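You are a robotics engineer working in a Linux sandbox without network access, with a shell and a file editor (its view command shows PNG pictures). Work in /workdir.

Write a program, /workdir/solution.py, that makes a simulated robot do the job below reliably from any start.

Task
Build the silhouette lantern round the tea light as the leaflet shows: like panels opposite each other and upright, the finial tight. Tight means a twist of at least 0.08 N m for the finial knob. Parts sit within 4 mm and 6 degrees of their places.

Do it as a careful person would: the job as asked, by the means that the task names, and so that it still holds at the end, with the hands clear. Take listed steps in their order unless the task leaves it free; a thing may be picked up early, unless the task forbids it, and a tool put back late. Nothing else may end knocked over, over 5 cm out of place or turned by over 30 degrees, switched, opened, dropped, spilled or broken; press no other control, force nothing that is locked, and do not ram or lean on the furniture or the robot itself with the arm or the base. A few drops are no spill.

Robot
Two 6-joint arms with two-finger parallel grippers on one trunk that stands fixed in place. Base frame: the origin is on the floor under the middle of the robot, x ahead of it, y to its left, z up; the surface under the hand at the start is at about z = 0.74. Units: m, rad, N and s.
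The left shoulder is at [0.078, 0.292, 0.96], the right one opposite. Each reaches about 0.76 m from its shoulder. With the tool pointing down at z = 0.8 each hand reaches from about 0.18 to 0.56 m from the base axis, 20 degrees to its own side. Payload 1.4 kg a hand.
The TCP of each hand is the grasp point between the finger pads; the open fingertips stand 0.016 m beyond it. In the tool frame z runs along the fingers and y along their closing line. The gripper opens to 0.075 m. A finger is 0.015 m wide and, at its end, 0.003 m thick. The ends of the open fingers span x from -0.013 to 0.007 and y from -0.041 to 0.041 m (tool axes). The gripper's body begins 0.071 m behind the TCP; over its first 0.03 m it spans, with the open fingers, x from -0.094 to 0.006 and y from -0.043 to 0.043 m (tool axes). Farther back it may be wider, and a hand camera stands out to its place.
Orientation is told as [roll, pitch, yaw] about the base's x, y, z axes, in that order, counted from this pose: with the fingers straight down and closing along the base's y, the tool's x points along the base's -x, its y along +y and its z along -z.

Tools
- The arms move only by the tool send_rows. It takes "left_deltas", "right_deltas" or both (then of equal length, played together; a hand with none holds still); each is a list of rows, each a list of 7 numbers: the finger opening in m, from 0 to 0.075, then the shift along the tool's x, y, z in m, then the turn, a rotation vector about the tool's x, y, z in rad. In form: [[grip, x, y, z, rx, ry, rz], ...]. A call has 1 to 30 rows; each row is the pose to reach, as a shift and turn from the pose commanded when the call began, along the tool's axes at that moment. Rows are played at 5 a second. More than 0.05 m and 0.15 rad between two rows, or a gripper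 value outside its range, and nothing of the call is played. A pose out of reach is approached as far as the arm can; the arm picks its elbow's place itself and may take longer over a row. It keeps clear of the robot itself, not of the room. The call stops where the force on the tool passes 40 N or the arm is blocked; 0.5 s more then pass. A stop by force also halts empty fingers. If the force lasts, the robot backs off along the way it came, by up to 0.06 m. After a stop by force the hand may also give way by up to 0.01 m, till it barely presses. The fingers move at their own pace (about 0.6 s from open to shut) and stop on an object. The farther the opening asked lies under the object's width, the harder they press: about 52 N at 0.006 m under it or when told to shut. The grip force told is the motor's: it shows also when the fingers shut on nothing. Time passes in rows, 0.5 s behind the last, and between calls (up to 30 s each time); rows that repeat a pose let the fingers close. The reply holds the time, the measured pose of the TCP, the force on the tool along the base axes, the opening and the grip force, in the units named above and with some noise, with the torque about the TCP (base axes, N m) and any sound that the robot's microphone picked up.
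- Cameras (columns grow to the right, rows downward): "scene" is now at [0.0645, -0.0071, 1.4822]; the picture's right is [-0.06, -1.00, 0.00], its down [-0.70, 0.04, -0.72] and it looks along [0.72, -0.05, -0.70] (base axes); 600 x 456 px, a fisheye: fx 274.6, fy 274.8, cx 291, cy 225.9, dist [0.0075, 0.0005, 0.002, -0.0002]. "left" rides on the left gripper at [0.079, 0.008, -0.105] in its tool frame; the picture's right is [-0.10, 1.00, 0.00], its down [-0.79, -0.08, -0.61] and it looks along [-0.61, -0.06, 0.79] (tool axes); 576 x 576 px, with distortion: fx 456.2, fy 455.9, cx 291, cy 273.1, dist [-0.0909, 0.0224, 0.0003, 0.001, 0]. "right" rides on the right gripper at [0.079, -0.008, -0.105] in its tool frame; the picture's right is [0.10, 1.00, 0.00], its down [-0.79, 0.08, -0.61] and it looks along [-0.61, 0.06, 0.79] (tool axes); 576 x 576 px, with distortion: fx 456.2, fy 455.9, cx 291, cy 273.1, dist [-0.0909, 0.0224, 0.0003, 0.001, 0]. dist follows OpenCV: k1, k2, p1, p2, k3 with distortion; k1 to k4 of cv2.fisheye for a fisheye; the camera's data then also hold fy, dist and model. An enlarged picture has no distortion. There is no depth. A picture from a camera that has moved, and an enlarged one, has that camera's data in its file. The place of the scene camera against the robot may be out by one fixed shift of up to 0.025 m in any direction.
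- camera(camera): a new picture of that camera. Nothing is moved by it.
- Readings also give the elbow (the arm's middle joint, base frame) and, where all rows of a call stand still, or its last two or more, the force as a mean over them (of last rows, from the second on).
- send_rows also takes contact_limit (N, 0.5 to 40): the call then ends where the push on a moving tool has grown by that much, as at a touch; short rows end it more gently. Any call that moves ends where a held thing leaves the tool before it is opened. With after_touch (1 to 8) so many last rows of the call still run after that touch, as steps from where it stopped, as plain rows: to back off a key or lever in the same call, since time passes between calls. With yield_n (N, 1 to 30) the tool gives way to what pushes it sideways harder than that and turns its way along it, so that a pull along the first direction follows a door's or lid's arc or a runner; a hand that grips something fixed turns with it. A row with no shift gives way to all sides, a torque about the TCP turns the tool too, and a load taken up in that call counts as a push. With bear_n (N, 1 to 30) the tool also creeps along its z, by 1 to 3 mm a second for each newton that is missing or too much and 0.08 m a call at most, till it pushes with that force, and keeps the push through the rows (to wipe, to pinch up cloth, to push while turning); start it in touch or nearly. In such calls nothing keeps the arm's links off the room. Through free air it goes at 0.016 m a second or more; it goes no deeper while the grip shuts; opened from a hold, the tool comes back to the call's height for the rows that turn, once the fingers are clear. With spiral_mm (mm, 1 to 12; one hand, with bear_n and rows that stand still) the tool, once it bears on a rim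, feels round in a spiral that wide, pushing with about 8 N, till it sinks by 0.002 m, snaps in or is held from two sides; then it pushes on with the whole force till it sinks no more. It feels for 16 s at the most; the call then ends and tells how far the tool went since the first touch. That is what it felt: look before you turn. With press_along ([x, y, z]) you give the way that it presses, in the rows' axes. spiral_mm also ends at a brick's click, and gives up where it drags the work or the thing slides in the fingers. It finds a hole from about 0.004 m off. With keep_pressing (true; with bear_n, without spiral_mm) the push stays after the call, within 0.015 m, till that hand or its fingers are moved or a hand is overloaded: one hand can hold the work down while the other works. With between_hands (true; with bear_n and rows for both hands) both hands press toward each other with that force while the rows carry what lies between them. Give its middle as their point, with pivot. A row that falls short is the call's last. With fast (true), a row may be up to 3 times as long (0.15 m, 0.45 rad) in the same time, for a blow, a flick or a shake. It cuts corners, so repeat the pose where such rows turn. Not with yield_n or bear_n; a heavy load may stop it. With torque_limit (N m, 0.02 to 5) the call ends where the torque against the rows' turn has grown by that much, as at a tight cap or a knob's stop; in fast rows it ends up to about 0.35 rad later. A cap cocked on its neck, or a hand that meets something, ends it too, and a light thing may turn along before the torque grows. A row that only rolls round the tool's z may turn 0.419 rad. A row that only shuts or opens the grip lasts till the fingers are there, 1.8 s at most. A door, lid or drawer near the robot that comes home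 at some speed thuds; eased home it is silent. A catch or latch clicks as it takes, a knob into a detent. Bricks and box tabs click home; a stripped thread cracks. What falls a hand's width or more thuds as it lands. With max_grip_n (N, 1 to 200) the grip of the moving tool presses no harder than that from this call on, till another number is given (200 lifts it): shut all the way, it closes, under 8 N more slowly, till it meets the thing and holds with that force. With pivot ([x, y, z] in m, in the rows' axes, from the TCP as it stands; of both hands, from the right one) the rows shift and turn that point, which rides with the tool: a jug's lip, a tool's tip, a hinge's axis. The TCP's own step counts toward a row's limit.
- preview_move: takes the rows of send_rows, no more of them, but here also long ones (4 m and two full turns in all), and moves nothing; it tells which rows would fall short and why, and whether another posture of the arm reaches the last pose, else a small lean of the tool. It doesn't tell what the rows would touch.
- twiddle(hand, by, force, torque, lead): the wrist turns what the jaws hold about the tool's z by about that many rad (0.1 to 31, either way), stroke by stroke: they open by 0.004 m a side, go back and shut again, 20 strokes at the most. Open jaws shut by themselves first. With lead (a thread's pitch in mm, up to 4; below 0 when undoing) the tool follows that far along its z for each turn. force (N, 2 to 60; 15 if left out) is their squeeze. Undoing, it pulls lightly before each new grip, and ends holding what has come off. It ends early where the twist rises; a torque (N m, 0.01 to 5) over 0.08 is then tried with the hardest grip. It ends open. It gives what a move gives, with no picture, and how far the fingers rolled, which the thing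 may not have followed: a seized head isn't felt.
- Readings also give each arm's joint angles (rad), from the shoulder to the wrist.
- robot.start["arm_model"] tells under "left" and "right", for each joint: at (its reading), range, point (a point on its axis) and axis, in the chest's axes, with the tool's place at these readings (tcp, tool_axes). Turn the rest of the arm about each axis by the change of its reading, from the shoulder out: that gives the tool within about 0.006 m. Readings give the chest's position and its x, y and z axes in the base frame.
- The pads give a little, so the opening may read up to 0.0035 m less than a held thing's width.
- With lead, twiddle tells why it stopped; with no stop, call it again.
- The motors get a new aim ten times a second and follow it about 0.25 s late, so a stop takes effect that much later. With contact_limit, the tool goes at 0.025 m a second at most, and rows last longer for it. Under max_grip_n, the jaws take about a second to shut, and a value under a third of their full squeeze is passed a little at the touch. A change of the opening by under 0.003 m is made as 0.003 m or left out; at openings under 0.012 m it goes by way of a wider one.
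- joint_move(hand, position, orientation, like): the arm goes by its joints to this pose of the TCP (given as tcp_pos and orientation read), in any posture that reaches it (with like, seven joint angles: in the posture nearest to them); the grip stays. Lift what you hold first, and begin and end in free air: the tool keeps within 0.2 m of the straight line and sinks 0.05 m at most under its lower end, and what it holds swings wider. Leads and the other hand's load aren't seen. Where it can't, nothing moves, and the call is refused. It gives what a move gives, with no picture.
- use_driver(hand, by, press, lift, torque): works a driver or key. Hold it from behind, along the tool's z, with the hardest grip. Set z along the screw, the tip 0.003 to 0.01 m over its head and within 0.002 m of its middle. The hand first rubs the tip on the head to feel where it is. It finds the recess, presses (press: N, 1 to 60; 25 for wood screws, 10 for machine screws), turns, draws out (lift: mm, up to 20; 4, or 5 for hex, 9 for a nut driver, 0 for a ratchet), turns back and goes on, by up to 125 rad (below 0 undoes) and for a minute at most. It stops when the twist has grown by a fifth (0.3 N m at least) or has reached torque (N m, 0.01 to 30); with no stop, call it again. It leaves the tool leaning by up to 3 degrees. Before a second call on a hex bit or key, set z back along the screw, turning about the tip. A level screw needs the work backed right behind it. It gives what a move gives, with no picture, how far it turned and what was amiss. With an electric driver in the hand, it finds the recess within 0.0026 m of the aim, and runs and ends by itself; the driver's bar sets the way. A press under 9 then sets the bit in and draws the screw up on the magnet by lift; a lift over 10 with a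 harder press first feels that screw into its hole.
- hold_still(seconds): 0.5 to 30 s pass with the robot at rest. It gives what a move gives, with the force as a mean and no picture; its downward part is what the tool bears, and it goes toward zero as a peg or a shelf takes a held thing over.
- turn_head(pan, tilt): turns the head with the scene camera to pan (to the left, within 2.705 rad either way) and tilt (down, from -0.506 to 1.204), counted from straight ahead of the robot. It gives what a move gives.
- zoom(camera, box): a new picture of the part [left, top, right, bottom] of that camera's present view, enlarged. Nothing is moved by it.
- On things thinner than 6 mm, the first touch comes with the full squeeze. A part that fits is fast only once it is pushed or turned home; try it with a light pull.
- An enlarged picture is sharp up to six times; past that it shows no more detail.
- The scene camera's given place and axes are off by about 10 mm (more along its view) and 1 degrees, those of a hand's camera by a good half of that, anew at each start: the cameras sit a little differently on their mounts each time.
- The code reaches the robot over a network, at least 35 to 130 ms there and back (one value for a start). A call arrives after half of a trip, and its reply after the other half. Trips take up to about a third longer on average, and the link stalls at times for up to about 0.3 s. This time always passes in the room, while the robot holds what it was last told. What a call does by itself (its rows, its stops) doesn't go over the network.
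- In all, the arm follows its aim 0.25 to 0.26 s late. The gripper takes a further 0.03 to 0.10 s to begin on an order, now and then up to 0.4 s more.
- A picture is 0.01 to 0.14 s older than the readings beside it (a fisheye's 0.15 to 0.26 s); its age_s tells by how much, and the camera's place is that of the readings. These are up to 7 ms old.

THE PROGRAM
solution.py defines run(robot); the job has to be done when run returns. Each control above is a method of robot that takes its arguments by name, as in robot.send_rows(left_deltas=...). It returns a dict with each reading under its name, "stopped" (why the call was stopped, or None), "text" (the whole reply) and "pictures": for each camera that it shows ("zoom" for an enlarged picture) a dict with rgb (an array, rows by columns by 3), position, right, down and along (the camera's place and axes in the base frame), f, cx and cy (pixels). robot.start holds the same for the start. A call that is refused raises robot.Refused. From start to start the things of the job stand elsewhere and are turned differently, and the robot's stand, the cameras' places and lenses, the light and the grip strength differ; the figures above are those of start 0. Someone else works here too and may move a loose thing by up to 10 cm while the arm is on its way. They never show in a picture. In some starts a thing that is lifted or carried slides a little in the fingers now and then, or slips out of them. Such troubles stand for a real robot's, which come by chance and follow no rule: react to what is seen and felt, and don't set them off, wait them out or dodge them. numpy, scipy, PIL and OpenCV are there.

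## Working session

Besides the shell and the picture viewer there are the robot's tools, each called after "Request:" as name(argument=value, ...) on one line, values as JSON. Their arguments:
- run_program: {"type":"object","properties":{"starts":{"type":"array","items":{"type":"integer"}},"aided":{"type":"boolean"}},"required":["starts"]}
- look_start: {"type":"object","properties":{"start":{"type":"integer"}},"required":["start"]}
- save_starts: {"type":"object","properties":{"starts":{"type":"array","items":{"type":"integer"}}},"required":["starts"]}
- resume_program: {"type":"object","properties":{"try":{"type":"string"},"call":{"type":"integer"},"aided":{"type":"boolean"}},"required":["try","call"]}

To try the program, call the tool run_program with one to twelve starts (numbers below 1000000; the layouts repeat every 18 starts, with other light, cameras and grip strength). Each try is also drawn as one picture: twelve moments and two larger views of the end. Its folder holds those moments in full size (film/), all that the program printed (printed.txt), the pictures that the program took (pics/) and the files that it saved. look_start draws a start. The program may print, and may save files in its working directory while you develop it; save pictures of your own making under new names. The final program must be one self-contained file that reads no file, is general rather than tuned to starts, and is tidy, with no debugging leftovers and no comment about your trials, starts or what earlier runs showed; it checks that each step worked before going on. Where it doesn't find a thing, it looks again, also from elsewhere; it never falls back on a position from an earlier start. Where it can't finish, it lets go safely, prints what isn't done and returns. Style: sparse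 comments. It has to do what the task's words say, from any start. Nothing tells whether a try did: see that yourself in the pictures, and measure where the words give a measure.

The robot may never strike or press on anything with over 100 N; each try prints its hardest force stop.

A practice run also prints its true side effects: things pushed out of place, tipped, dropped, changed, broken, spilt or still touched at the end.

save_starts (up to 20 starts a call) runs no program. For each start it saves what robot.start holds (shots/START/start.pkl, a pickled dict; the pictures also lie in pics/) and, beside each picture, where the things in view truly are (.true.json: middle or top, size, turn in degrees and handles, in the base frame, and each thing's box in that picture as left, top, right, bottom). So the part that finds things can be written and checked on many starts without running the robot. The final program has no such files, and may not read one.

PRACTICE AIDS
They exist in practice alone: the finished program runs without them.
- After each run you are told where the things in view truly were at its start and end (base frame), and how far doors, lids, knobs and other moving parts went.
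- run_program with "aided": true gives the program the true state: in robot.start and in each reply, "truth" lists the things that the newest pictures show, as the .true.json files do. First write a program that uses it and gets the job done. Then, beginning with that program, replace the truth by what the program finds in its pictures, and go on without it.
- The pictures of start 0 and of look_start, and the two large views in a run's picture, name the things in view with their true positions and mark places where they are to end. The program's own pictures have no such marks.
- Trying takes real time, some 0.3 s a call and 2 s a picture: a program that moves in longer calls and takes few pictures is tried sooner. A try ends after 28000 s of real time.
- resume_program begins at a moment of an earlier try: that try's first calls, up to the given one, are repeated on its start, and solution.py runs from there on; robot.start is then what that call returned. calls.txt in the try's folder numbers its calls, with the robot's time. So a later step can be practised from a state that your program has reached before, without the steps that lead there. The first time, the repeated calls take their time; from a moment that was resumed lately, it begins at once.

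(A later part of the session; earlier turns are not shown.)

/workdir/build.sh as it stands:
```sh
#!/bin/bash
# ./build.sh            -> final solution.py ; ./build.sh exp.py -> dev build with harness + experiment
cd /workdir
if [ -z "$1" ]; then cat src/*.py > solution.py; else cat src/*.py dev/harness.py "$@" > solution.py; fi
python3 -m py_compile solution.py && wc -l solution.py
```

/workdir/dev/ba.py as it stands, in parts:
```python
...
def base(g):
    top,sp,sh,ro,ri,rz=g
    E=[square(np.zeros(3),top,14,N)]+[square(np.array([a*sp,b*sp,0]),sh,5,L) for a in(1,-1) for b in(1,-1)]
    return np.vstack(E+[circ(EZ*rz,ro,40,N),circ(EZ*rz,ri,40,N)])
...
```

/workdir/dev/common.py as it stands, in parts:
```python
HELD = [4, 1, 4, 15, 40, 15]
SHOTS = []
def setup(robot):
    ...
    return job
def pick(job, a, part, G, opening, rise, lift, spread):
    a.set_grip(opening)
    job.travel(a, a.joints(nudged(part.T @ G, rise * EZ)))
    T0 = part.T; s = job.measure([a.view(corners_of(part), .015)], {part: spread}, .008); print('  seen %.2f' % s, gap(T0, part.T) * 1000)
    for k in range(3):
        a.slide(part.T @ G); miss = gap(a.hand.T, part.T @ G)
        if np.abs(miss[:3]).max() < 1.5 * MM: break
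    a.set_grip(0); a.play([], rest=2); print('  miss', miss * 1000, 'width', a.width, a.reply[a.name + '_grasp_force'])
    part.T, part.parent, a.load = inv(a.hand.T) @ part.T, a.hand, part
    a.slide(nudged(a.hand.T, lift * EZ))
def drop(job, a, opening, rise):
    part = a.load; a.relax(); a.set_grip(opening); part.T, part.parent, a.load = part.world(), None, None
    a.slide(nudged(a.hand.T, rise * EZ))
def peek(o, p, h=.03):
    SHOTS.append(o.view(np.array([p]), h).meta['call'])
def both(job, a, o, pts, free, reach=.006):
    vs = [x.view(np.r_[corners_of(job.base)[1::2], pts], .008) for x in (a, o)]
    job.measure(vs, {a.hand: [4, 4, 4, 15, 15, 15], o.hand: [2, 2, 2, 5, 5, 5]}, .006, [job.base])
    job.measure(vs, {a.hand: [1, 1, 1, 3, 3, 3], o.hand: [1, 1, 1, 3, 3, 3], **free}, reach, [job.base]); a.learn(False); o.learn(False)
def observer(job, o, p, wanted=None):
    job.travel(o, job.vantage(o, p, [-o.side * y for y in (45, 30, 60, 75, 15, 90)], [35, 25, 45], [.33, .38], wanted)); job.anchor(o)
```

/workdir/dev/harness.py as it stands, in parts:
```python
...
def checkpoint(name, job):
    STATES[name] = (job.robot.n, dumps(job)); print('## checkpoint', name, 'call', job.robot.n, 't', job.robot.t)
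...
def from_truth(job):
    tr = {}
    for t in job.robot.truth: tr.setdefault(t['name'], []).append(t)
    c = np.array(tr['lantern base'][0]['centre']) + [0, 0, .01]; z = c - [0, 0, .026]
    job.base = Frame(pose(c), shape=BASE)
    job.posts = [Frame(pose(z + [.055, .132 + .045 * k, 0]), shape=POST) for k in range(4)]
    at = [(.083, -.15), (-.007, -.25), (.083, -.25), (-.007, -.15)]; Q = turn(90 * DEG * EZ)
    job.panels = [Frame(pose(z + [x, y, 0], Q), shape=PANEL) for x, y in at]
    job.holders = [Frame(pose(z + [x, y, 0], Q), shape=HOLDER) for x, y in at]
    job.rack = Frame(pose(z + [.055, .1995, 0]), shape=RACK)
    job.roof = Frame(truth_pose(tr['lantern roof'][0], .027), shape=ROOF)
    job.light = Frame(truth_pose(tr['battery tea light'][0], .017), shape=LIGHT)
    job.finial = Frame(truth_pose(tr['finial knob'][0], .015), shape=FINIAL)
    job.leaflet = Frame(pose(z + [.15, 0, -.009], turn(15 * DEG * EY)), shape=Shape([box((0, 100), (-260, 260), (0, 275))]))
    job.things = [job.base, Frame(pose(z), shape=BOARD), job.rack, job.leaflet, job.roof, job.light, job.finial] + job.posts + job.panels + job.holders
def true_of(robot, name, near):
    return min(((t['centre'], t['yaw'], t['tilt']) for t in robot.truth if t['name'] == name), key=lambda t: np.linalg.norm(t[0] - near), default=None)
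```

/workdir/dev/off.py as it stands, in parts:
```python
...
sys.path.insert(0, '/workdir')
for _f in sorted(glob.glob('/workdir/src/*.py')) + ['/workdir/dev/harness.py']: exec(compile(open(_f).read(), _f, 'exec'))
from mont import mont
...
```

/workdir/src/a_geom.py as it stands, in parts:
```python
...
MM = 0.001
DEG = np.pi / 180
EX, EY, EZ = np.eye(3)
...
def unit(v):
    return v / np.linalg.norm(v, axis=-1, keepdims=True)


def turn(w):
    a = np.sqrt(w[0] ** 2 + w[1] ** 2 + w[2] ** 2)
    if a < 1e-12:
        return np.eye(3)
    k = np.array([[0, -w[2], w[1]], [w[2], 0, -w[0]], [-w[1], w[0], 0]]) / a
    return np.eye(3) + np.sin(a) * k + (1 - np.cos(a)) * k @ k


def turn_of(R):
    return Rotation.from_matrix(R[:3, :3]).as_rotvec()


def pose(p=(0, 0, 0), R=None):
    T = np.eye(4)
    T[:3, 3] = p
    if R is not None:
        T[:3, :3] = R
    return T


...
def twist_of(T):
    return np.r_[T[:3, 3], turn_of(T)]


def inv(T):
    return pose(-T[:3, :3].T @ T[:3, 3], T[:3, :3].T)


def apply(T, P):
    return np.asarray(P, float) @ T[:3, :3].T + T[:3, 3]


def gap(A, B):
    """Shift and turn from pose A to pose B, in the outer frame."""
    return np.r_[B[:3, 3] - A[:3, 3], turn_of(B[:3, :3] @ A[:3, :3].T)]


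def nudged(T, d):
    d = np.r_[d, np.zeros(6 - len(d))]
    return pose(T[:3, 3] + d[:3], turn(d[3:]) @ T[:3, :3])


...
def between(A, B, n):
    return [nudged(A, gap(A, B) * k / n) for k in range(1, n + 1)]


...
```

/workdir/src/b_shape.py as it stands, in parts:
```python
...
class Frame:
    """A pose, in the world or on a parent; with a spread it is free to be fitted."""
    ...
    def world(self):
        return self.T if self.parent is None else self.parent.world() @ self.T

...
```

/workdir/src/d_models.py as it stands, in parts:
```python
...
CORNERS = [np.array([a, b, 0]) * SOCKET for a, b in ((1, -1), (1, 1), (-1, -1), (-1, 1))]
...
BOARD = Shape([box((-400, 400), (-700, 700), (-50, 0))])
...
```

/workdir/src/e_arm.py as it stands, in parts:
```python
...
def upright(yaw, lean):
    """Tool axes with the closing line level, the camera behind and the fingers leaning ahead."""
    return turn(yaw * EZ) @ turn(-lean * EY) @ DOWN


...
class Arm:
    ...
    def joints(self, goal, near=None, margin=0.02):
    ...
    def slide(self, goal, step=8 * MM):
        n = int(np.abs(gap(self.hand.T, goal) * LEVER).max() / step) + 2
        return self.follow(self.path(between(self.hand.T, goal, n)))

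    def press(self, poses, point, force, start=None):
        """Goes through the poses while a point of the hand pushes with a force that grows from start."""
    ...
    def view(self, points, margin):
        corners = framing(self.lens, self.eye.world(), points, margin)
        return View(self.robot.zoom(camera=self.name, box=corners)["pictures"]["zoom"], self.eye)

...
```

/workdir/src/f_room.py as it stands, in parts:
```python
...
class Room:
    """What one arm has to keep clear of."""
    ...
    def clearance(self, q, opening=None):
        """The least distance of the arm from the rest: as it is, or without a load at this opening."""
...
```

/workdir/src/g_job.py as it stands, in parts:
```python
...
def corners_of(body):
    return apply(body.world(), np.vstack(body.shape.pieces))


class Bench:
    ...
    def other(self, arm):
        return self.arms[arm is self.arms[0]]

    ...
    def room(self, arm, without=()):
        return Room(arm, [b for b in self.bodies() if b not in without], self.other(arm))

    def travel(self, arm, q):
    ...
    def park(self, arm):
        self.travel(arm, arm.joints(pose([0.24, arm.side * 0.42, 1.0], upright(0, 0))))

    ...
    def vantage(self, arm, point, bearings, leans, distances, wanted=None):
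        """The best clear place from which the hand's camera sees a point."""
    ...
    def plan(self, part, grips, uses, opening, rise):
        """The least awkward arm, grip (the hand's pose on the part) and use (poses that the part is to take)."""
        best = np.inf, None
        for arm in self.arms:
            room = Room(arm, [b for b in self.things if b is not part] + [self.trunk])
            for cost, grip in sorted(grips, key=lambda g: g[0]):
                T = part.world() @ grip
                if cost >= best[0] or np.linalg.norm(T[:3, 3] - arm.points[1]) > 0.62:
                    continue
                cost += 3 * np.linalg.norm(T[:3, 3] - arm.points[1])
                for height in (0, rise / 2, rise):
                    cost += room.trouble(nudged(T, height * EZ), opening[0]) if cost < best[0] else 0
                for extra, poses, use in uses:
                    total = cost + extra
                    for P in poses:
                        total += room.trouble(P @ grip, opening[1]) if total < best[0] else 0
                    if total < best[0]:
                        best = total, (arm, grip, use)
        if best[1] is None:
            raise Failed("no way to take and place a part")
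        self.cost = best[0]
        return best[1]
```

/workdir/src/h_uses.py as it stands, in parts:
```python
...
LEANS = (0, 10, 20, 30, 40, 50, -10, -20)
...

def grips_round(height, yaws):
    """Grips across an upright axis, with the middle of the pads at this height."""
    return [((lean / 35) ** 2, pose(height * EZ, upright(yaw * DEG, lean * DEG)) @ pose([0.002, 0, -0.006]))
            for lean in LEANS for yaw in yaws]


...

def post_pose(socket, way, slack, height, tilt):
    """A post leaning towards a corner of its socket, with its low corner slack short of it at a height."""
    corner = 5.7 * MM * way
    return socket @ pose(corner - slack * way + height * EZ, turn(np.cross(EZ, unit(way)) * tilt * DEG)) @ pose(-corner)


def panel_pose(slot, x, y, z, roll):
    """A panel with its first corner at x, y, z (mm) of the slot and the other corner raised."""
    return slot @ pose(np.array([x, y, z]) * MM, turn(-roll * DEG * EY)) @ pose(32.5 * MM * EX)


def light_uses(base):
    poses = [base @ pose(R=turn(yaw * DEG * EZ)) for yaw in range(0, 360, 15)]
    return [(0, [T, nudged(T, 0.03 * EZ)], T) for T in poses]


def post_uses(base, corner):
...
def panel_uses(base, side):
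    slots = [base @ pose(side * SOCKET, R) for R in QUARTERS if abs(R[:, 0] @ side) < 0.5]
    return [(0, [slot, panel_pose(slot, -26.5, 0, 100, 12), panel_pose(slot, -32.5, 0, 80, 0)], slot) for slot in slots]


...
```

```bash
cd /workdir && python3 - <<'EOF'
p='/workdir/src/h_uses.py'; s=open(p).read()
a=s.index("def grips_round"); b=s.index("def post_pose")
s=s[:a]+'''def grip_at(x, height, yaw, lean):
    """The hand's pose on an upright part, with the lowest corner of the fingertips at this height."""
    middle = [x, 0, height + 0.007 * abs(np.sin(lean * DEG))]
    return pose(R=turn(yaw * DEG * EZ)) @ pose(middle, upright(0, lean * DEG)) @ pose([0.001, 0, -0.016])


def grips_round(height, yaws):
    return [((lean / 35) ** 2, grip_at(0, height, yaw, lean)) for lean in LEANS for yaw in yaws]


def grips_flat():
    return [((lean / 35) ** 2 - 20 * x, grip_at(x, 0.062, yaw, lean))
            for lean in LEANS[:6] for yaw in (0, 180) for x in (0, -0.007, -0.014)]


'''+s[b:]
open(p,'w').write(s)
p='/workdir/src/g_job.py'; s=open(p).read()
s=s.replace("Room(arm, [b for b in self.things if b is not part] + [self.trunk])","Room(arm, [b for b in self.things if b not in (part, self.board, self.base)] + [self.trunk])")
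open(p,'w').write(s)
p='/workdir/dev/harness.py'; s=open(p).read()
s=s.replace("    job.things = [job.base, Frame(pose(z), shape=BOARD),","    job.board = Frame(pose(z), shape=BOARD); job.light.T = pose(job.light.T[:3, 3]); job.finial.T = pose(job.finial.T[:3, 3])\n    job.things = [job.base, job.board,").replace("z + [.15, 0, -.009]","z + [.17, 0, -.009]")
open(p,'w').write(s)
p='/workdir/dev/common.py'; s=open(p).read()
s=s.replace("def pick(job, a, part, G, opening, rise, lift, spread):\n","def pick(job, a, part, G, opening, rise, lift, spread):\n    o = job.other(a)\n    if abs(o.hand.T[1, 3]) < .35 and job.room(a).clearance(a.joints(part.T @ G)) < job.room(a, [o.hand]).clearance(a.joints(part.T @ G)) + .0 or getattr(job, 'last', a) is not a: job.park(o)\n    job.last = a\n")
open(p,'w').write(s)
EOF
cat > dev/exp6.py <<'EOF'
def put_light(job):
    B = job.base.T; light = job.light; robot = job.robot
    a, G, P = job.plan(light, grips_round(.008, range(0, 360, 15)), light_uses(B), (.05, .048), .04); o = job.other(a)
    pick(job, a, light, G, .05, .04, .06, [10, 10, 1, 5, 5, .1])
    job.travel(a, a.joints(nudged(P, .03 * EZ) @ inv(light.T)))
    observer(job, o, B[:3, 3])
    both(job, a, o, corners_of(light), {light: [3, 3, 3, 30, 30, .1]}); print('light', light.support, twist_of(G @ light.T) * 1000)
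    a.slide(nudged(P, .010 * EZ) @ inv(light.T)); both(job, a, o, corners_of(light), {light: [1, 1, 1, 10, 10, .1]}); print('light', gap(P, light.world()) * 1000)
    a.slide(P @ inv(light.T)); both(job, a, o, corners_of(light), {light: [1, 1, 1, 10, 10, .1]}); print('light', gap(P, light.world()) * 1000)
    peek(o, B[:3, 3], .035); drop(job, a, .048, .05); peek(o, B[:3, 3], .035); print(true_of(robot, 'battery tea light', B[:3, 3]))
def put_post(job, post, c):
    B = job.base.T
    a, G, (S, way) = job.plan(post, grips_round(.078, range(0, 360, 90)), post_uses(B, c), (.028, .024), .035); o = job.other(a)
    pick(job, a, post, G, .028, .035, .04, [10, 10, .7, 5, 5, 10])
    d = S[:3, :3] @ unit(way); low = way * 5.7 * MM
    def at(slack, z, f=1): return post_pose(S, way, slack, z, 10 * f) @ inv(post.T)
    job.travel(a, a.joints(at(2.5 * MM, .018)))
    if abs(o.hand.T[1, 3]) > .35: observer(job, o, B[:3, 3])
    def state(tag, look=True):
        if look: both(job, a, o, corners_of(post), {post: HELD})
        print('  %-8s low' % tag, (apply(inv(S) @ post.world(), low) - low) * np.r_[way[:2], 1] * 1000, 'rot', turn_of(inv(S) @ post.world()) * 1000, 'sup %.2f' % post.support, 'F', a.reply[a.name + '_wrist_force'], 'grip', twist_of(G @ post.T) * 1000)
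    state('far'); a.slide(at(2.5 * MM, .004)); state('near', False)
    pt = post.T[:3, 3]
    a.press(between(a.hand.T, at(2.5 * MM, -.0025), 4), pt, -EZ * .5, EZ * 0); state('touch')
    a.press(between(a.hand.T, at(0, -.004), 5), pt, -EZ * 1.5 + d * 1.0, -EZ * .5)
    a.press(between(a.hand.T, at(0, -.007, 0), 8), pt, -EZ * 2.5 + d * .4, -EZ * 1.5 + d * 1.0); state('upright', False)
    a.press(between(a.hand.T, at(0, -.021, 0), 6), pt, -EZ * 3, -EZ * 2.5); state('down')
    drop(job, a, .024, .035); post.T = nudged(S, -.02 * EZ)
def put_panel(job, panel, side):
    B = job.base.T
    a, G, S = job.plan(panel, grips_flat(), panel_uses(B, side), (.022, .014), .03); o = job.other(a)
    pick(job, a, panel, G, .022, .03, .04, [5, 5, .7, 60, 3, 20])
    A, Bp = [min(job.posts, key=lambda p: np.linalg.norm(p.T[:3, 3] - apply(S, [s * .036, 0, 0]))) for s in (-1, 1)]
    ca, cb = np.array([-.0325, 0, 0]), np.array([.0325, 0, 0])
    def at(*k): return panel_pose(S, *k) @ inv(panel.T)
    job.travel(a, a.joints(at(-26.5, 2.8, 103, 12)))
    observer(job, o, apply(S, [0, 0, .06]))
    def state(tag):
        both(job, a, o, corners_of(panel), {panel: HELD if tag == 'far' else [.5, .3, .5, 3, 5, 3], A: [.5, .5, .1, 40, 40, 20], Bp: [.5, .5, .1, 40, 40, 20]})
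        P = inv(S) @ panel.world(); peek(o, apply(S, [0, 0, .085]), .048); peek(a, apply(S, [-.036, 0, .088]), .018)
        print('  %-7s a' % tag, apply(P, ca) * 1000, 'b', apply(P, cb) * 1000, 'tops', *[apply(inv(S) @ p.T, [0, 0, .108])[:2] * 1000 for p in (A, Bp)], 'sup', np.array([b.support for b in (panel, A, Bp)]), 'F', a.reply[a.name + '_wrist_force'])
    state('far'); print(twist_of(G @ panel.T) * 1000); pt = apply(panel.T, ca); X = S[:3, 0]
    a.slide(at(-26.5, 2.8, 82, 12)); state('beside')
    a.press(between(a.hand.T, at(-32, 2.8, 82, 12), 5), pt, -X * .8, X * 0); state('pushed')
    a.press(between(at(-32, 2.8, 82, 12), at(-33, -7, 82, 12), 10), pt, -X * .8); state('swept')
    a.press(between(a.hand.T, at(-34, 0, 82, 12), 5), pt, -X * .8); state('back')
    a.press(between(a.hand.T, at(-35, 0, 78, 0), 10), pt, -X * .8); state('level')
    a.slide(at(-32.5, 0, 76, 0)); state('centre')
    for y in (3, -3, 0): a.slide(at(-32.5, y, 74, 0))
    state('wiggle')
    a.slide(at(-32.5, 0, 40, 0)); state('half')
    a.slide(at(-32.5, 0, -1, 0)); state('down')
    drop(job, a, .014, .04); peek(o, apply(S, [0, 0, .045]), .07); print(true_of(job.robot, 'fir tree panel', S[:3, 3]))
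def show_parts(job):
    D = []
    for part, h, op, half, spread in ((job.roof, .033, .044, .07, [10, 10, 1, 5, 5, 50]), (job.finial, .010, .044, .028, [10, 10, 1, 5, 5, .1]), (job.light, .008, .052, .032, [10, 10, 1, 5, 5, .1])):
        a, G, _ = job.plan(part, grips_round(h, range(0, 360, 15))[:24], [(0, [], None)], (op, op), .04); o = job.other(a); T0 = part.T
        pick(job, a, part, G, op, .04, .06, spread)
        for yaw, lean in ((-80, 0), (0, 0), (-85, 65)):
            job.travel(a, a.joints(pose([.34, a.side * .08, .96], upright(a.side * yaw * DEG, lean * DEG))))
            p = apply(part.world(), [0, 0, .017])
            job.travel(o, job.vantage(o, p, [a.side * y for y in (90, 80)], [65, 60], [.3, .34]))
            v = o.view(np.array([p]), half); D.append((v.meta['call'], inv(part.world()) @ o.eye.world()))
            if lean: v = o.view(np.array([p]), half / 2); D.append((v.meta['call'], inv(part.world()) @ o.eye.world()))
            job.park(o)
        job.travel(a, a.joints(nudged(T0, .03 * EZ) @ G)); a.slide(T0 @ G); drop(job, a, op, .05)
    pickle.dump(D, open('d.pkl', 'wb'))
def dev_main(robot):
    job = setup(robot)
    if abs(job.light.T[1, 3] - .319) > .002: return show_parts(job)
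    put_light(job)
    for post, c in zip(job.posts[::-1], CORNERS): put_post(job, post, c)
    for a in job.arms: job.park(a)
    checkpoint('posts', job)
    try:
        for k, s in zip((1, 0), (EX, -EX)): put_panel(job, job.panels[k], s); checkpoint('panel%d' % k, job)
    finally: print(SHOTS)
EOF
./build.sh dev/common.py dev/exp6.py
```

```text
1157 solution.py
```

Request:
run_program(starts=[0,9], aided=true)

```text
start 0: the program ran to its end; ended at 313 s after 272 calls; force stops 0; side effects: none; picture: runs/010_start0/film.png
truly, at the start (base frame, m): battery tea light middle [0.37, 0.319, 0.766], turned 70.0 degrees; corner post middle [0.427, 0.297, 0.803], turned -90.0 degrees; corner post middle [0.427, 0.252, 0.803], turned -90.0 degrees; corner post middle [0.427, 0.207, 0.803], turned -90.0 degrees; corner post middle [0.427, 0.162, 0.803], turned -90.0 degrees; fir tree panel middle [0.455, -0.12, 0.792], turned -90.0 degrees; butterfly panel middle [0.455, -0.22, 0.792], turned -90.0 degrees; fir tree panel middle [0.365, -0.22, 0.792], turned -90.0 degrees; butterfly panel middle [0.365, -0.12, 0.792], turned -90.0 degrees; lantern roof middle [0.279, -0.175, 0.776], turned 60.0 degrees; finial knob middle [0.251, 0.195, 0.764], turned 125.0 degrees; lantern base middle [0.372, 0.03, 0.765], turned -90.0 degrees; green job board middle [0.342, 0.03, 0.756], turned -90.0 degrees; pendant box middle [0.372, -0.66, 0.749], turned -86.0 degrees; wax tin middle [0.462, -0.66, 0.748], turned -90.0 degrees; lantern leaflet middle [0.639, 0.001, 0.873], turned -82.0 degrees
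truly, at the end (base frame, m): battery tea light middle [0.37, 0.03, 0.792], turned -138.0 degrees; corner post middle [0.457, 0.022, 0.755], turned -1.0 degrees; corner post middle [0.409, 0.066, 0.809], turned -90.0 degrees; corner post middle [0.336, -0.006, 0.809], turned -90.0 degrees; corner post middle [0.367, 0.066, 0.815], turned -90.0 degrees; fir tree panel middle [0.33, 0.032, 0.818], turned -81.0 degrees; butterfly panel middle [0.453, -0.22, 0.792], turned -90.0 degrees; fir tree panel middle [0.498, 0.016, 0.752], turned -88.0 degrees; butterfly panel middle [0.363, -0.12, 0.792], turned -90.0 degrees; lantern roof middle [0.279, -0.175, 0.776], turned 60.0 degrees; finial knob middle [0.251, 0.195, 0.764], turned 125.0 degrees; lantern base middle [0.372, 0.03, 0.765], turned -90.0 degrees; green job board middle [0.342, 0.03, 0.756], turned -90.0 degrees; lantern leaflet middle [0.639, 0.001, 0.873], turned -82.0 degrees
 80.28] b [22.55 -0.32 79.28] tops [-62.09  -6.88] [35.74 -2.9 ] sup [0.9  0.23 0.81] F [-7.3, -5.5, -4.2]
  centre  a [-34.33   1.06  77.68] b [30.67  0.73 77.34] tops [-65.23  -8.61] [36.53 -2.89] sup [0.87 0.24 0.8 ] F [-5.4, -6.5, -2.9]
  wiggle  a [-32.6    1.61  72.84] b [32.4   1.8  72.58] tops [-70.83 -10.84] [38.46 -2.9 ] sup [0.86 0.22 0.79] F [5.1, 2.8, 0.3]
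  half    a [-33.69   0.48  34.16] b [31.3   0.65 33.1 ] tops [-72.96 -11.9 ] [38.46 -2.89] sup [0.74 0.13 0.78] F [6.3, 5.4, 0.1]
  down    a [-33.9    4.48   0.96] b [31.1   4.51  0.66] tops [-72.23  -9.43] [38.26 -2.92] sup [0.77 0.14 0.71] F [-0.4, 0.4, 3.2]
([0.494, 0.023, 0.753], -96.0, 74)
## checkpoint panel1 call 207 t 266.7
  seen 0.45 [-8.3   6.11 -0.16 -0.46 11.32 -1.84]
  miss [-1.23 -1.13 -1.1  -9.46  9.59 -1.08] width 0.0013 51.8
  far     a [-28.18  -5.41 103.1 ] b [ 35.12  -4.14 117.84] tops [-35.74   0.  ] [34.36 -0.47] sup [0.73 0.88 0.26] F [5.1, 3.8, 0.4]
[-5.84  0.93 -3.31  1.08 -6.62 17.55]
  beside  a [-26.6    0.64  81.63] b [36.91  0.22 95.45] tops [-35.72  -0.04] [34.82  5.15] sup [0.6  0.82 0.37] F [0.8, -1.2, 2.4]
  pushed  a [-30.65   2.78  79.94] b [32.95  2.76 93.37] tops [-38.86   0.06] [30.76  4.03] sup [0.73 0.85 0.14] F [4.2, 6.5, 1.0]
  swept   a [-34.17  -1.63  80.93] b [29.44 -1.68 94.32] tops [-39.25  -1.3 ] [31.89  4.43] sup [0.75 0.77 0.2 ] F [-6.0, -3.6, -2.4]
  back    a [-34.25  -1.79  80.67] b [29.38 -2.43 93.91] tops [-39.4   -1.44] [35.44  4.37] sup [0.76 0.86 0.32] F [5.6, 4.7, 1.0]
  level   a [-35.21  -1.35  78.46] b [29.79 -1.59 78.39] tops [-39.66  -1.7 ] [35.49  4.9 ] sup [0.79 0.85 0.17] F [-4.1, -6.2, -1.9]
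  centre  a [-33.87   0.05  75.58] b [31.12 -0.32 75.39] tops [-38.47  -0.19] [28.24  6.57] sup [0.8  0.75 0.16] F [-1.8, -3.3, -0.2]
  wiggle  a [-32.07   2.21  71.52] b [32.93  2.2  71.47] tops [-36.53   1.71] [29.76  6.67] sup [0.78 0.86 0.22] F [5.2, 4.7, 1.8]
  half    a [-31.11   0.61  39.04] b [33.88  1.31 38.97] tops [-36.29   0.22] [29.54 12.37] sup [0.69 0.74 0.09] F [-1.0, -0.2, 0.8]
  down    a [-31.47   1.02  10.41] b [33.52  2.13 10.21] tops [-35.71   1.76] [28.59 14.9 ] sup [0.74 0.8  0.12] F [1.1, 2.5, 11.5]
([0.33, 0.032, 0.818], -81.0, 0)
## checkpoint panel0 call 272 t 313.0
[44, 48, 155, 156, 160, 161, 165, 166, 170, 171, 175, 176, 180, 181, 185, 186, 192, 193, 197, 198, 202, 203, 207, 220, 221, 225, 226, 230, 231, 235, 236, 240, 241, 245, 246, 250, 251, 257, 258, 262, 263, 267, 268, 272]
calls 272 cpu 30 fits 90

start 9: the program ran to its end; ended at 265 s after 100 calls; force stops 0; side effects: tea light broken; picture: runs/010_start9/film.png
truly, at the start (base frame, m): battery tea light middle [0.277, 0.203, 0.766], turned -79.0 degrees; corner post middle [0.427, 0.297, 0.803], turned -90.0 degrees; corner post middle [0.427, 0.252, 0.803], turned -90.0 degrees; corner post middle [0.427, 0.207, 0.803], turned -90.0 degrees; corner post middle [0.427, 0.162, 0.803], turned -90.0 degrees; fir tree panel middle [0.455, -0.12, 0.792], turned -90.0 degrees; butterfly panel middle [0.455, -0.22, 0.792], turned -90.0 degrees; fir tree panel middle [0.365, -0.22, 0.792], turned -90.0 degrees; butterfly panel middle [0.365, -0.12, 0.792], turned -90.0 degrees; lantern roof middle [0.269, -0.174, 0.776], turned 165.0 degrees; finial knob middle [0.311, 0.129, 0.764], turned -39.0 degrees; lantern base middle [0.372, 0.03, 0.765],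 turned -90.0 degrees; green job board middle [0.342, 0.03, 0.756], turned -90.0 degrees; pendant box middle [0.372, -0.66, 0.749], turned -86.0 degrees; wax tin middle [0.462, -0.66, 0.748], turned -90.0 degrees
truly, at the end (base frame, m): battery tea light middle [0.271, 0.201, 0.766], turned -78.0 degrees; corner post middle [0.427, 0.297, 0.803], turned -90.0 degrees; corner post middle [0.427, 0.252, 0.803], turned -90.0 degrees; corner post middle [0.427, 0.207, 0.803], turned -90.0 degrees; corner post middle [0.427, 0.162, 0.803], turned -90.0 degrees; fir tree panel middle [0.454, -0.12, 0.792], turned -90.0 degrees; butterfly panel middle [0.454, -0.22, 0.792], turned -90.0 degrees; fir tree panel middle [0.364, -0.22, 0.792], turned -90.0 degrees; butterfly panel middle [0.364, -0.12, 0.792], turned -90.0 degrees; lantern roof middle [0.269, -0.17, 0.776], turned 164.0 degrees; finial knob middle [0.307, 0.126, 0.764], turned -39.0 degrees; green job board middle [0.342, 0.03, 0.756], turned -90.0 degrees; lantern base middle [0.372, 0.03, 0.765], turned -90.0 degrees; pendant box middle [0.372, -0.66, 0.749], turned -86.0 degrees; wax tin middle [0.462, -0.66, 0.748], turned -90.0 degrees
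  seen 0.80 [  0.57  -3.98   3.34   3.99 -13.27   9.71]
  miss [ 0.6   0.72  0.62 -0.86 -8.09  0.3 ] width 0.0264 55.8
  seen 0.69 [ 3.03  2.06  1.86 -1.   -6.22  0.  ]
  miss [ 0.51  0.04 -0.52 -0.09  1.36 -1.86] width 0.0244 55.8
  seen 0.60 [ 3.1   3.52 -0.1   6.79  1.5  -0.  ]
  miss [0.01 0.74 0.18 1.31 0.74 5.09] width 0.0331 55.6
calls 100 cpu 7 fits 13
```

```bash
cd /workdir; ls; wc -l src/*.py dev/*.py
```

```text
__pycache__
build.sh
dev
mont.py
pics
runs
shots
solution.py
src
start0
   86 src/a_geom.py
   70 src/b_shape.py
  211 src/c_vision.py
   79 src/d_models.py
  217 src/e_arm.py
  110 src/f_room.py
   98 src/g_job.py
   62 src/h_uses.py
   25 dev/ba.py
   23 dev/ba2.py
   38 dev/common.py
   25 dev/exp1.py
   60 dev/exp2.py
   65 dev/exp3.py
   55 dev/exp4.py
   12 dev/exp5.py
   77 dev/exp6.py
   62 dev/fing.py
   13 dev/grip.py
  109 dev/harness.py
   25 dev/kfit.py
   22 dev/kin.py
   27 dev/off.py
   27 dev/plans.py
   17 dev/plot.py
   64 dev/trk.py
 1679 total
```

```bash
cd /workdir; cat runs/010_start0/printed.txt | cut -c1-260 | head -150
```

```text
  seen 0.69 [ -0.84   1.71  -2.21 -13.72   9.54  -0.  ]
  miss [-0.46 -0.68  0.89  0.04 -0.82  0.06] width 0.0338 47.1
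light 0.5833333333333334 [-1.32  1.64  0.67  9.3  24.19  0.15]
light [-2.18 -1.76 10.73 -3.94  1.55 -1.12]
light [  1.29  -1.02   2.91  -2.34 -17.95  -0.76]
([0.372, 0.029, 0.792], -141.0, 0)
  seen 0.88 [ 5.08  3.03 -0.95  1.61 -1.78 -5.86]
  miss [-0.47 -0.44 -0.28 -1.35 -2.35 -0.55] width 0.0116 52.0
  far      low [-4.47 -1.42 14.61] rot [-114.12  118.74  -10.73] sup 0.74 F [-6.0, 5.8, -1.9] grip [-0.13 -0.02 -0.88  2.93  1.82 -6.3 ]
  near     low [-1.69 -2.08  4.2 ] rot [-123.62  120.9     0.19] sup 0.74 F [-2.4, -0.3, 0.8] grip [-0.13 -0.02 -0.88  2.93  1.82 -6.3 ]
  touch    low [-2.42 -3.56 -1.23] rot [-116.86  117.6   -38.6 ] sup 0.82 F [3.5, -0.9, 6.7] grip [  0.01  -0.06  -1.42   7.36   6.37 -40.79]
  upright  low [-1.28 -2.65 -0.25] rot [-17.61   4.59   3.58] sup 0.82 F [6.2, -4.1, 4.7] grip [  0.01  -0.06  -1.42   7.36   6.37 -40.79]
  down     low [-2.36 -3.01  0.33] rot [-22.62   7.84  10.16] sup 0.84 F [1.2, -0.3, 14.3] grip [ -0.26  -0.07  -1.04   5.94   5.06 -32.27]
  seen 0.86 [ 0.14  1.08 -1.08 -6.26 -2.81 -7.98]
  miss [-1.11 -0.6  -0.65 -1.11  4.5  -1.21] width 0.0115 52.2
  far      low [-1.6   1.81 16.58] rot [ 126.74 -117.63  -65.47] sup 0.85 F [-4.8, 4.0, -1.9] grip [ -0.7    0.16  -1.26  10.36   8.78 -58.3 ]
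  near     low [ 0.15 -3.92  0.14] rot [ 129.83 -113.77   -1.37] sup 0.85 F [7.5, -5.4, -0.2] grip [ -0.7    0.16  -1.26  10.36   8.78 -58.3 ]
  touch    low [ 0.67 -2.97 -1.33] rot [ 126.53 -112.24   -4.94] sup 0.81 F [6.6, -3.6, -0.5] grip [ -1.22   0.17  -1.14   9.93  13.13 -63.64]
  upright  low [ 1.51  1.04 -1.98] rot [-3.33  1.5  -4.2 ] sup 0.81 F [-6.1, 2.9, 1.9] grip [ -1.22   0.17  -1.14   9.93  13.13 -63.64]
  down     low [ 0.22  0.35 -1.49] rot [-8.05 -6.42  0.77] sup 0.86 F [4.7, -2.7, 15.5] grip [ -1.28   0.11  -0.91   7.9   11.77 -59.75]
  seen 0.75 [  0.8   -0.    -0.78  -2.82  -1.17 -11.72]
  miss [ 0.9   0.35  1.12  0.6   0.08 -3.2 ] width 0.0115 52.0
  far      low [ 0.42  0.51 13.41] rot [-120.51  120.76   19.8 ] sup 0.84 F [0.9, 0.1, 0.0] grip [-1.38 -0.63  2.25 -4.12  4.3  13.59]
  near     low [-1.07 -1.93  4.95] rot [-122.35  119.91   -1.08] sup 0.84 F [0.5, 0.5, 1.0] grip [-1.38 -0.63  2.25 -4.12  4.3  13.59]
  touch    low [-0.92 -0.8  -2.1 ] rot [-117.62  119.39    1.73] sup 0.81 F [1.6, 0.1, 2.4] grip [-1.74 -0.31  3.09  0.21  6.6  13.41]
  upright  low [  1.53   1.13 -13.45] rot [ 6.86 -1.86 -0.5 ] sup 0.81 F [3.6, -4.1, -1.4] grip [-1.74 -0.31  3.09  0.21  6.6  13.41]
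  down     low [  0.24  -0.09 -20.03] rot [ 3.31 -2.06 -4.55] sup 0.79 F [2.1, -1.7, 4.6] grip [-1.53 -0.32  2.27  0.45  3.72  7.5 ]
  seen 0.87 [ 0.71  2.41 -1.19  1.63 -2.24 -6.55]
  miss [-0.21  0.34  0.49  0.14 -0.35  0.64] width 0.0115 52.1
  far      low [ 0.67 -1.58 16.27] rot [-115.97  117.53   17.67] sup 0.92 F [-0.1, 1.2, 0.3] grip [ 0.31  0.56  0.12  9.84  3.73 22.92]
  near     low [-1.36 -2.09  3.07] rot [-123.29  120.17   -2.7 ] sup 0.92 F [0.5, 0.3, 0.6] grip [ 0.31  0.56  0.12  9.84  3.73 22.92]
  touch    low [-2.2  -1.95 -0.11] rot [-121.3   125.87   -5.82] sup 0.88 F [1.9, -0.1, 5.2] grip [ 0.23  0.41  0.57  6.2   2.4  16.68]
  upright  low [-0.07 -0.82  1.29] rot [-10.28  -3.59  -1.89] sup 0.88 F [5.7, -2.0, 4.6] grip [ 0.23  0.41  0.57  6.2   2.4  16.68]
  down     low [-2.27 -1.85  1.07] rot [-9.84  6.23  1.79] sup 0.84 F [4.4, -1.7, 18.7] grip [ 0.29  0.41  0.3   7.36  2.84 16.99]
## checkpoint posts call 141 t 213.7
  seen 0.36 [-5.64 -1.09  0.04  0.18 17.59 14.91]
  miss [ 1.22 -0.19  1.19 -1.5  -9.86  1.36] width 0.0013 52.6
  far     a [-28.25  -2.76 102.15] b [ 35.32  -3.37 115.69] tops [-51.35  -1.24] [35.35 -2.93] sup [0.91 0.32 0.81] F [-5.2, -5.0, -2.4]
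[-1.32  0.03 -2.35 -1.82 -3.68 -3.62]
  beside  a [-29.27   2.28  80.74] b [34.43  2.17 93.66] tops [-58.5   -5.13] [35.82 -2.86] sup [0.92 0.25 0.76] F [1.1, 0.7, 2.7]
  pushed  a [-34.78   5.9   73.94] b [29.06  5.84 86.19] tops [-62.32  -6.89] [35.82 -2.9 ] sup [0.89 0.29 0.81] F [6.7, 4.6, 2.0]
  swept   a [-40.07  -5.4   82.39] b [23.76 -6.01 94.63] tops [-65.6   -8.66] [35.79 -2.89] sup [0.93 0.21 0.83] F [-6.8, -3.5, -2.2]
  back    a [-44.48   1.39  73.69] b [19.46  0.58 85.32] tops [-62.53  -7.08] [35.9  -2.82] sup [0.87 0.2  0.78] F [6.5, 3.1, 0.9]
  level   a [-42.44   0.55  80.28] b [22.55 -0.32 79.28] tops [-62.09  -6.88] [35.74 -2.9 ] sup [0.9  0.23 0.81] F [-7.3, -5.5, -4.2]
  centre  a [-34.33   1.06  77.68] b [30.67  0.73 77.34] tops [-65.23  -8.61] [36.53 -2.89] sup [0.87 0.24 0.8 ] F [-5.4, -6.5, -2.9]
  wiggle  a [-32.6    1.61  72.84] b [32.4   1.8  72.58] tops [-70.83 -10.84] [38.46 -2.9 ] sup [0.86 0.22 0.79] F [5.1, 2.8, 0.3]
  half    a [-33.69   0.48  34.16] b [31.3   0.65 33.1 ] tops [-72.96 -11.9 ] [38.46 -2.89] sup [0.74 0.13 0.78] F [6.3, 5.4, 0.1]
  down    a [-33.9    4.48   0.96] b [31.1   4.51  0.66] tops [-72.23  -9.43] [38.26 -2.92] sup [0.77 0.14 0.71] F [-0.4, 0.4, 3.2]
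([0.494, 0.023, 0.753], -96.0, 74)
## checkpoint panel1 call 207 t 266.7
  seen 0.45 [-8.3   6.11 -0.16 -0.46 11.32 -1.84]
  miss [-1.23 -1.13 -1.1  -9.46  9.59 -1.08] width 0.0013 51.8
  far     a [-28.18  -5.41 103.1 ] b [ 35.12  -4.14 117.84] tops [-35.74   0.  ] [34.36 -0.47] sup [0.73 0.88 0.26] F [5.1, 3.8, 0.4]
[-5.84  0.93 -3.31  1.08 -6.62 17.55]
  beside  a [-26.6    0.64  81.63] b [36.91  0.22 95.45] tops [-35.72  -0.04] [34.82  5.15] sup [0.6  0.82 0.37] F [0.8, -1.2, 2.4]
  pushed  a [-30.65   2.78  79.94] b [32.95  2.76 93.37] tops [-38.86   0.06] [30.76  4.03] sup [0.73 0.85 0.14] F [4.2, 6.5, 1.0]
  swept   a [-34.17  -1.63  80.93] b [29.44 -1.68 94.32] tops [-39.25  -1.3 ] [31.89  4.43] sup [0.75 0.77 0.2 ] F [-6.0, -3.6, -2.4]
  back    a [-34.25  -1.79  80.67] b [29.38 -2.43 93.91] tops [-39.4   -1.44] [35.44  4.37] sup [0.76 0.86 0.32] F [5.6, 4.7, 1.0]
  level   a [-35.21  -1.35  78.46] b [29.79 -1.59 78.39] tops [-39.66  -1.7 ] [35.49  4.9 ] sup [0.79 0.85 0.17] F [-4.1, -6.2, -1.9]
  centre  a [-33.87   0.05  75.58] b [31.12 -0.32 75.39] tops [-38.47  -0.19] [28.24  6.57] sup [0.8  0.75 0.16] F [-1.8, -3.3, -0.2]
  wiggle  a [-32.07   2.21  71.52] b [32.93  2.2  71.47] tops [-36.53   1.71] [29.76  6.67] sup [0.78 0.86 0.22] F [5.2, 4.7, 1.8]
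  half    a [-31.11   0.61  39.04] b [33.88  1.31 38.97] tops [-36.29   0.22] [29.54 12.37] sup [0.69 0.74 0.09] F [-1.0, -0.2, 0.8]
  down    a [-31.47   1.02  10.41] b [33.52  2.13 10.21] tops [-35.71   1.76] [28.59 14.9 ] sup [0.74 0.8  0.12] F [1.1, 2.5, 11.5]
([0.33, 0.032, 0.818], -81.0, 0)
## checkpoint panel0 call 272 t 313.0
[44, 48, 155, 156, 160, 161, 165, 166, 170, 171, 175, 176, 180, 181, 185, 186, 192, 193, 197, 198, 202, 203, 207, 220, 221, 225, 226, 230, 231, 235, 236, 240, 241, 245, 246, 250, 251, 257, 258, 262, 263, 267, 268, 272]
calls 272 cpu 30 fits 90
```

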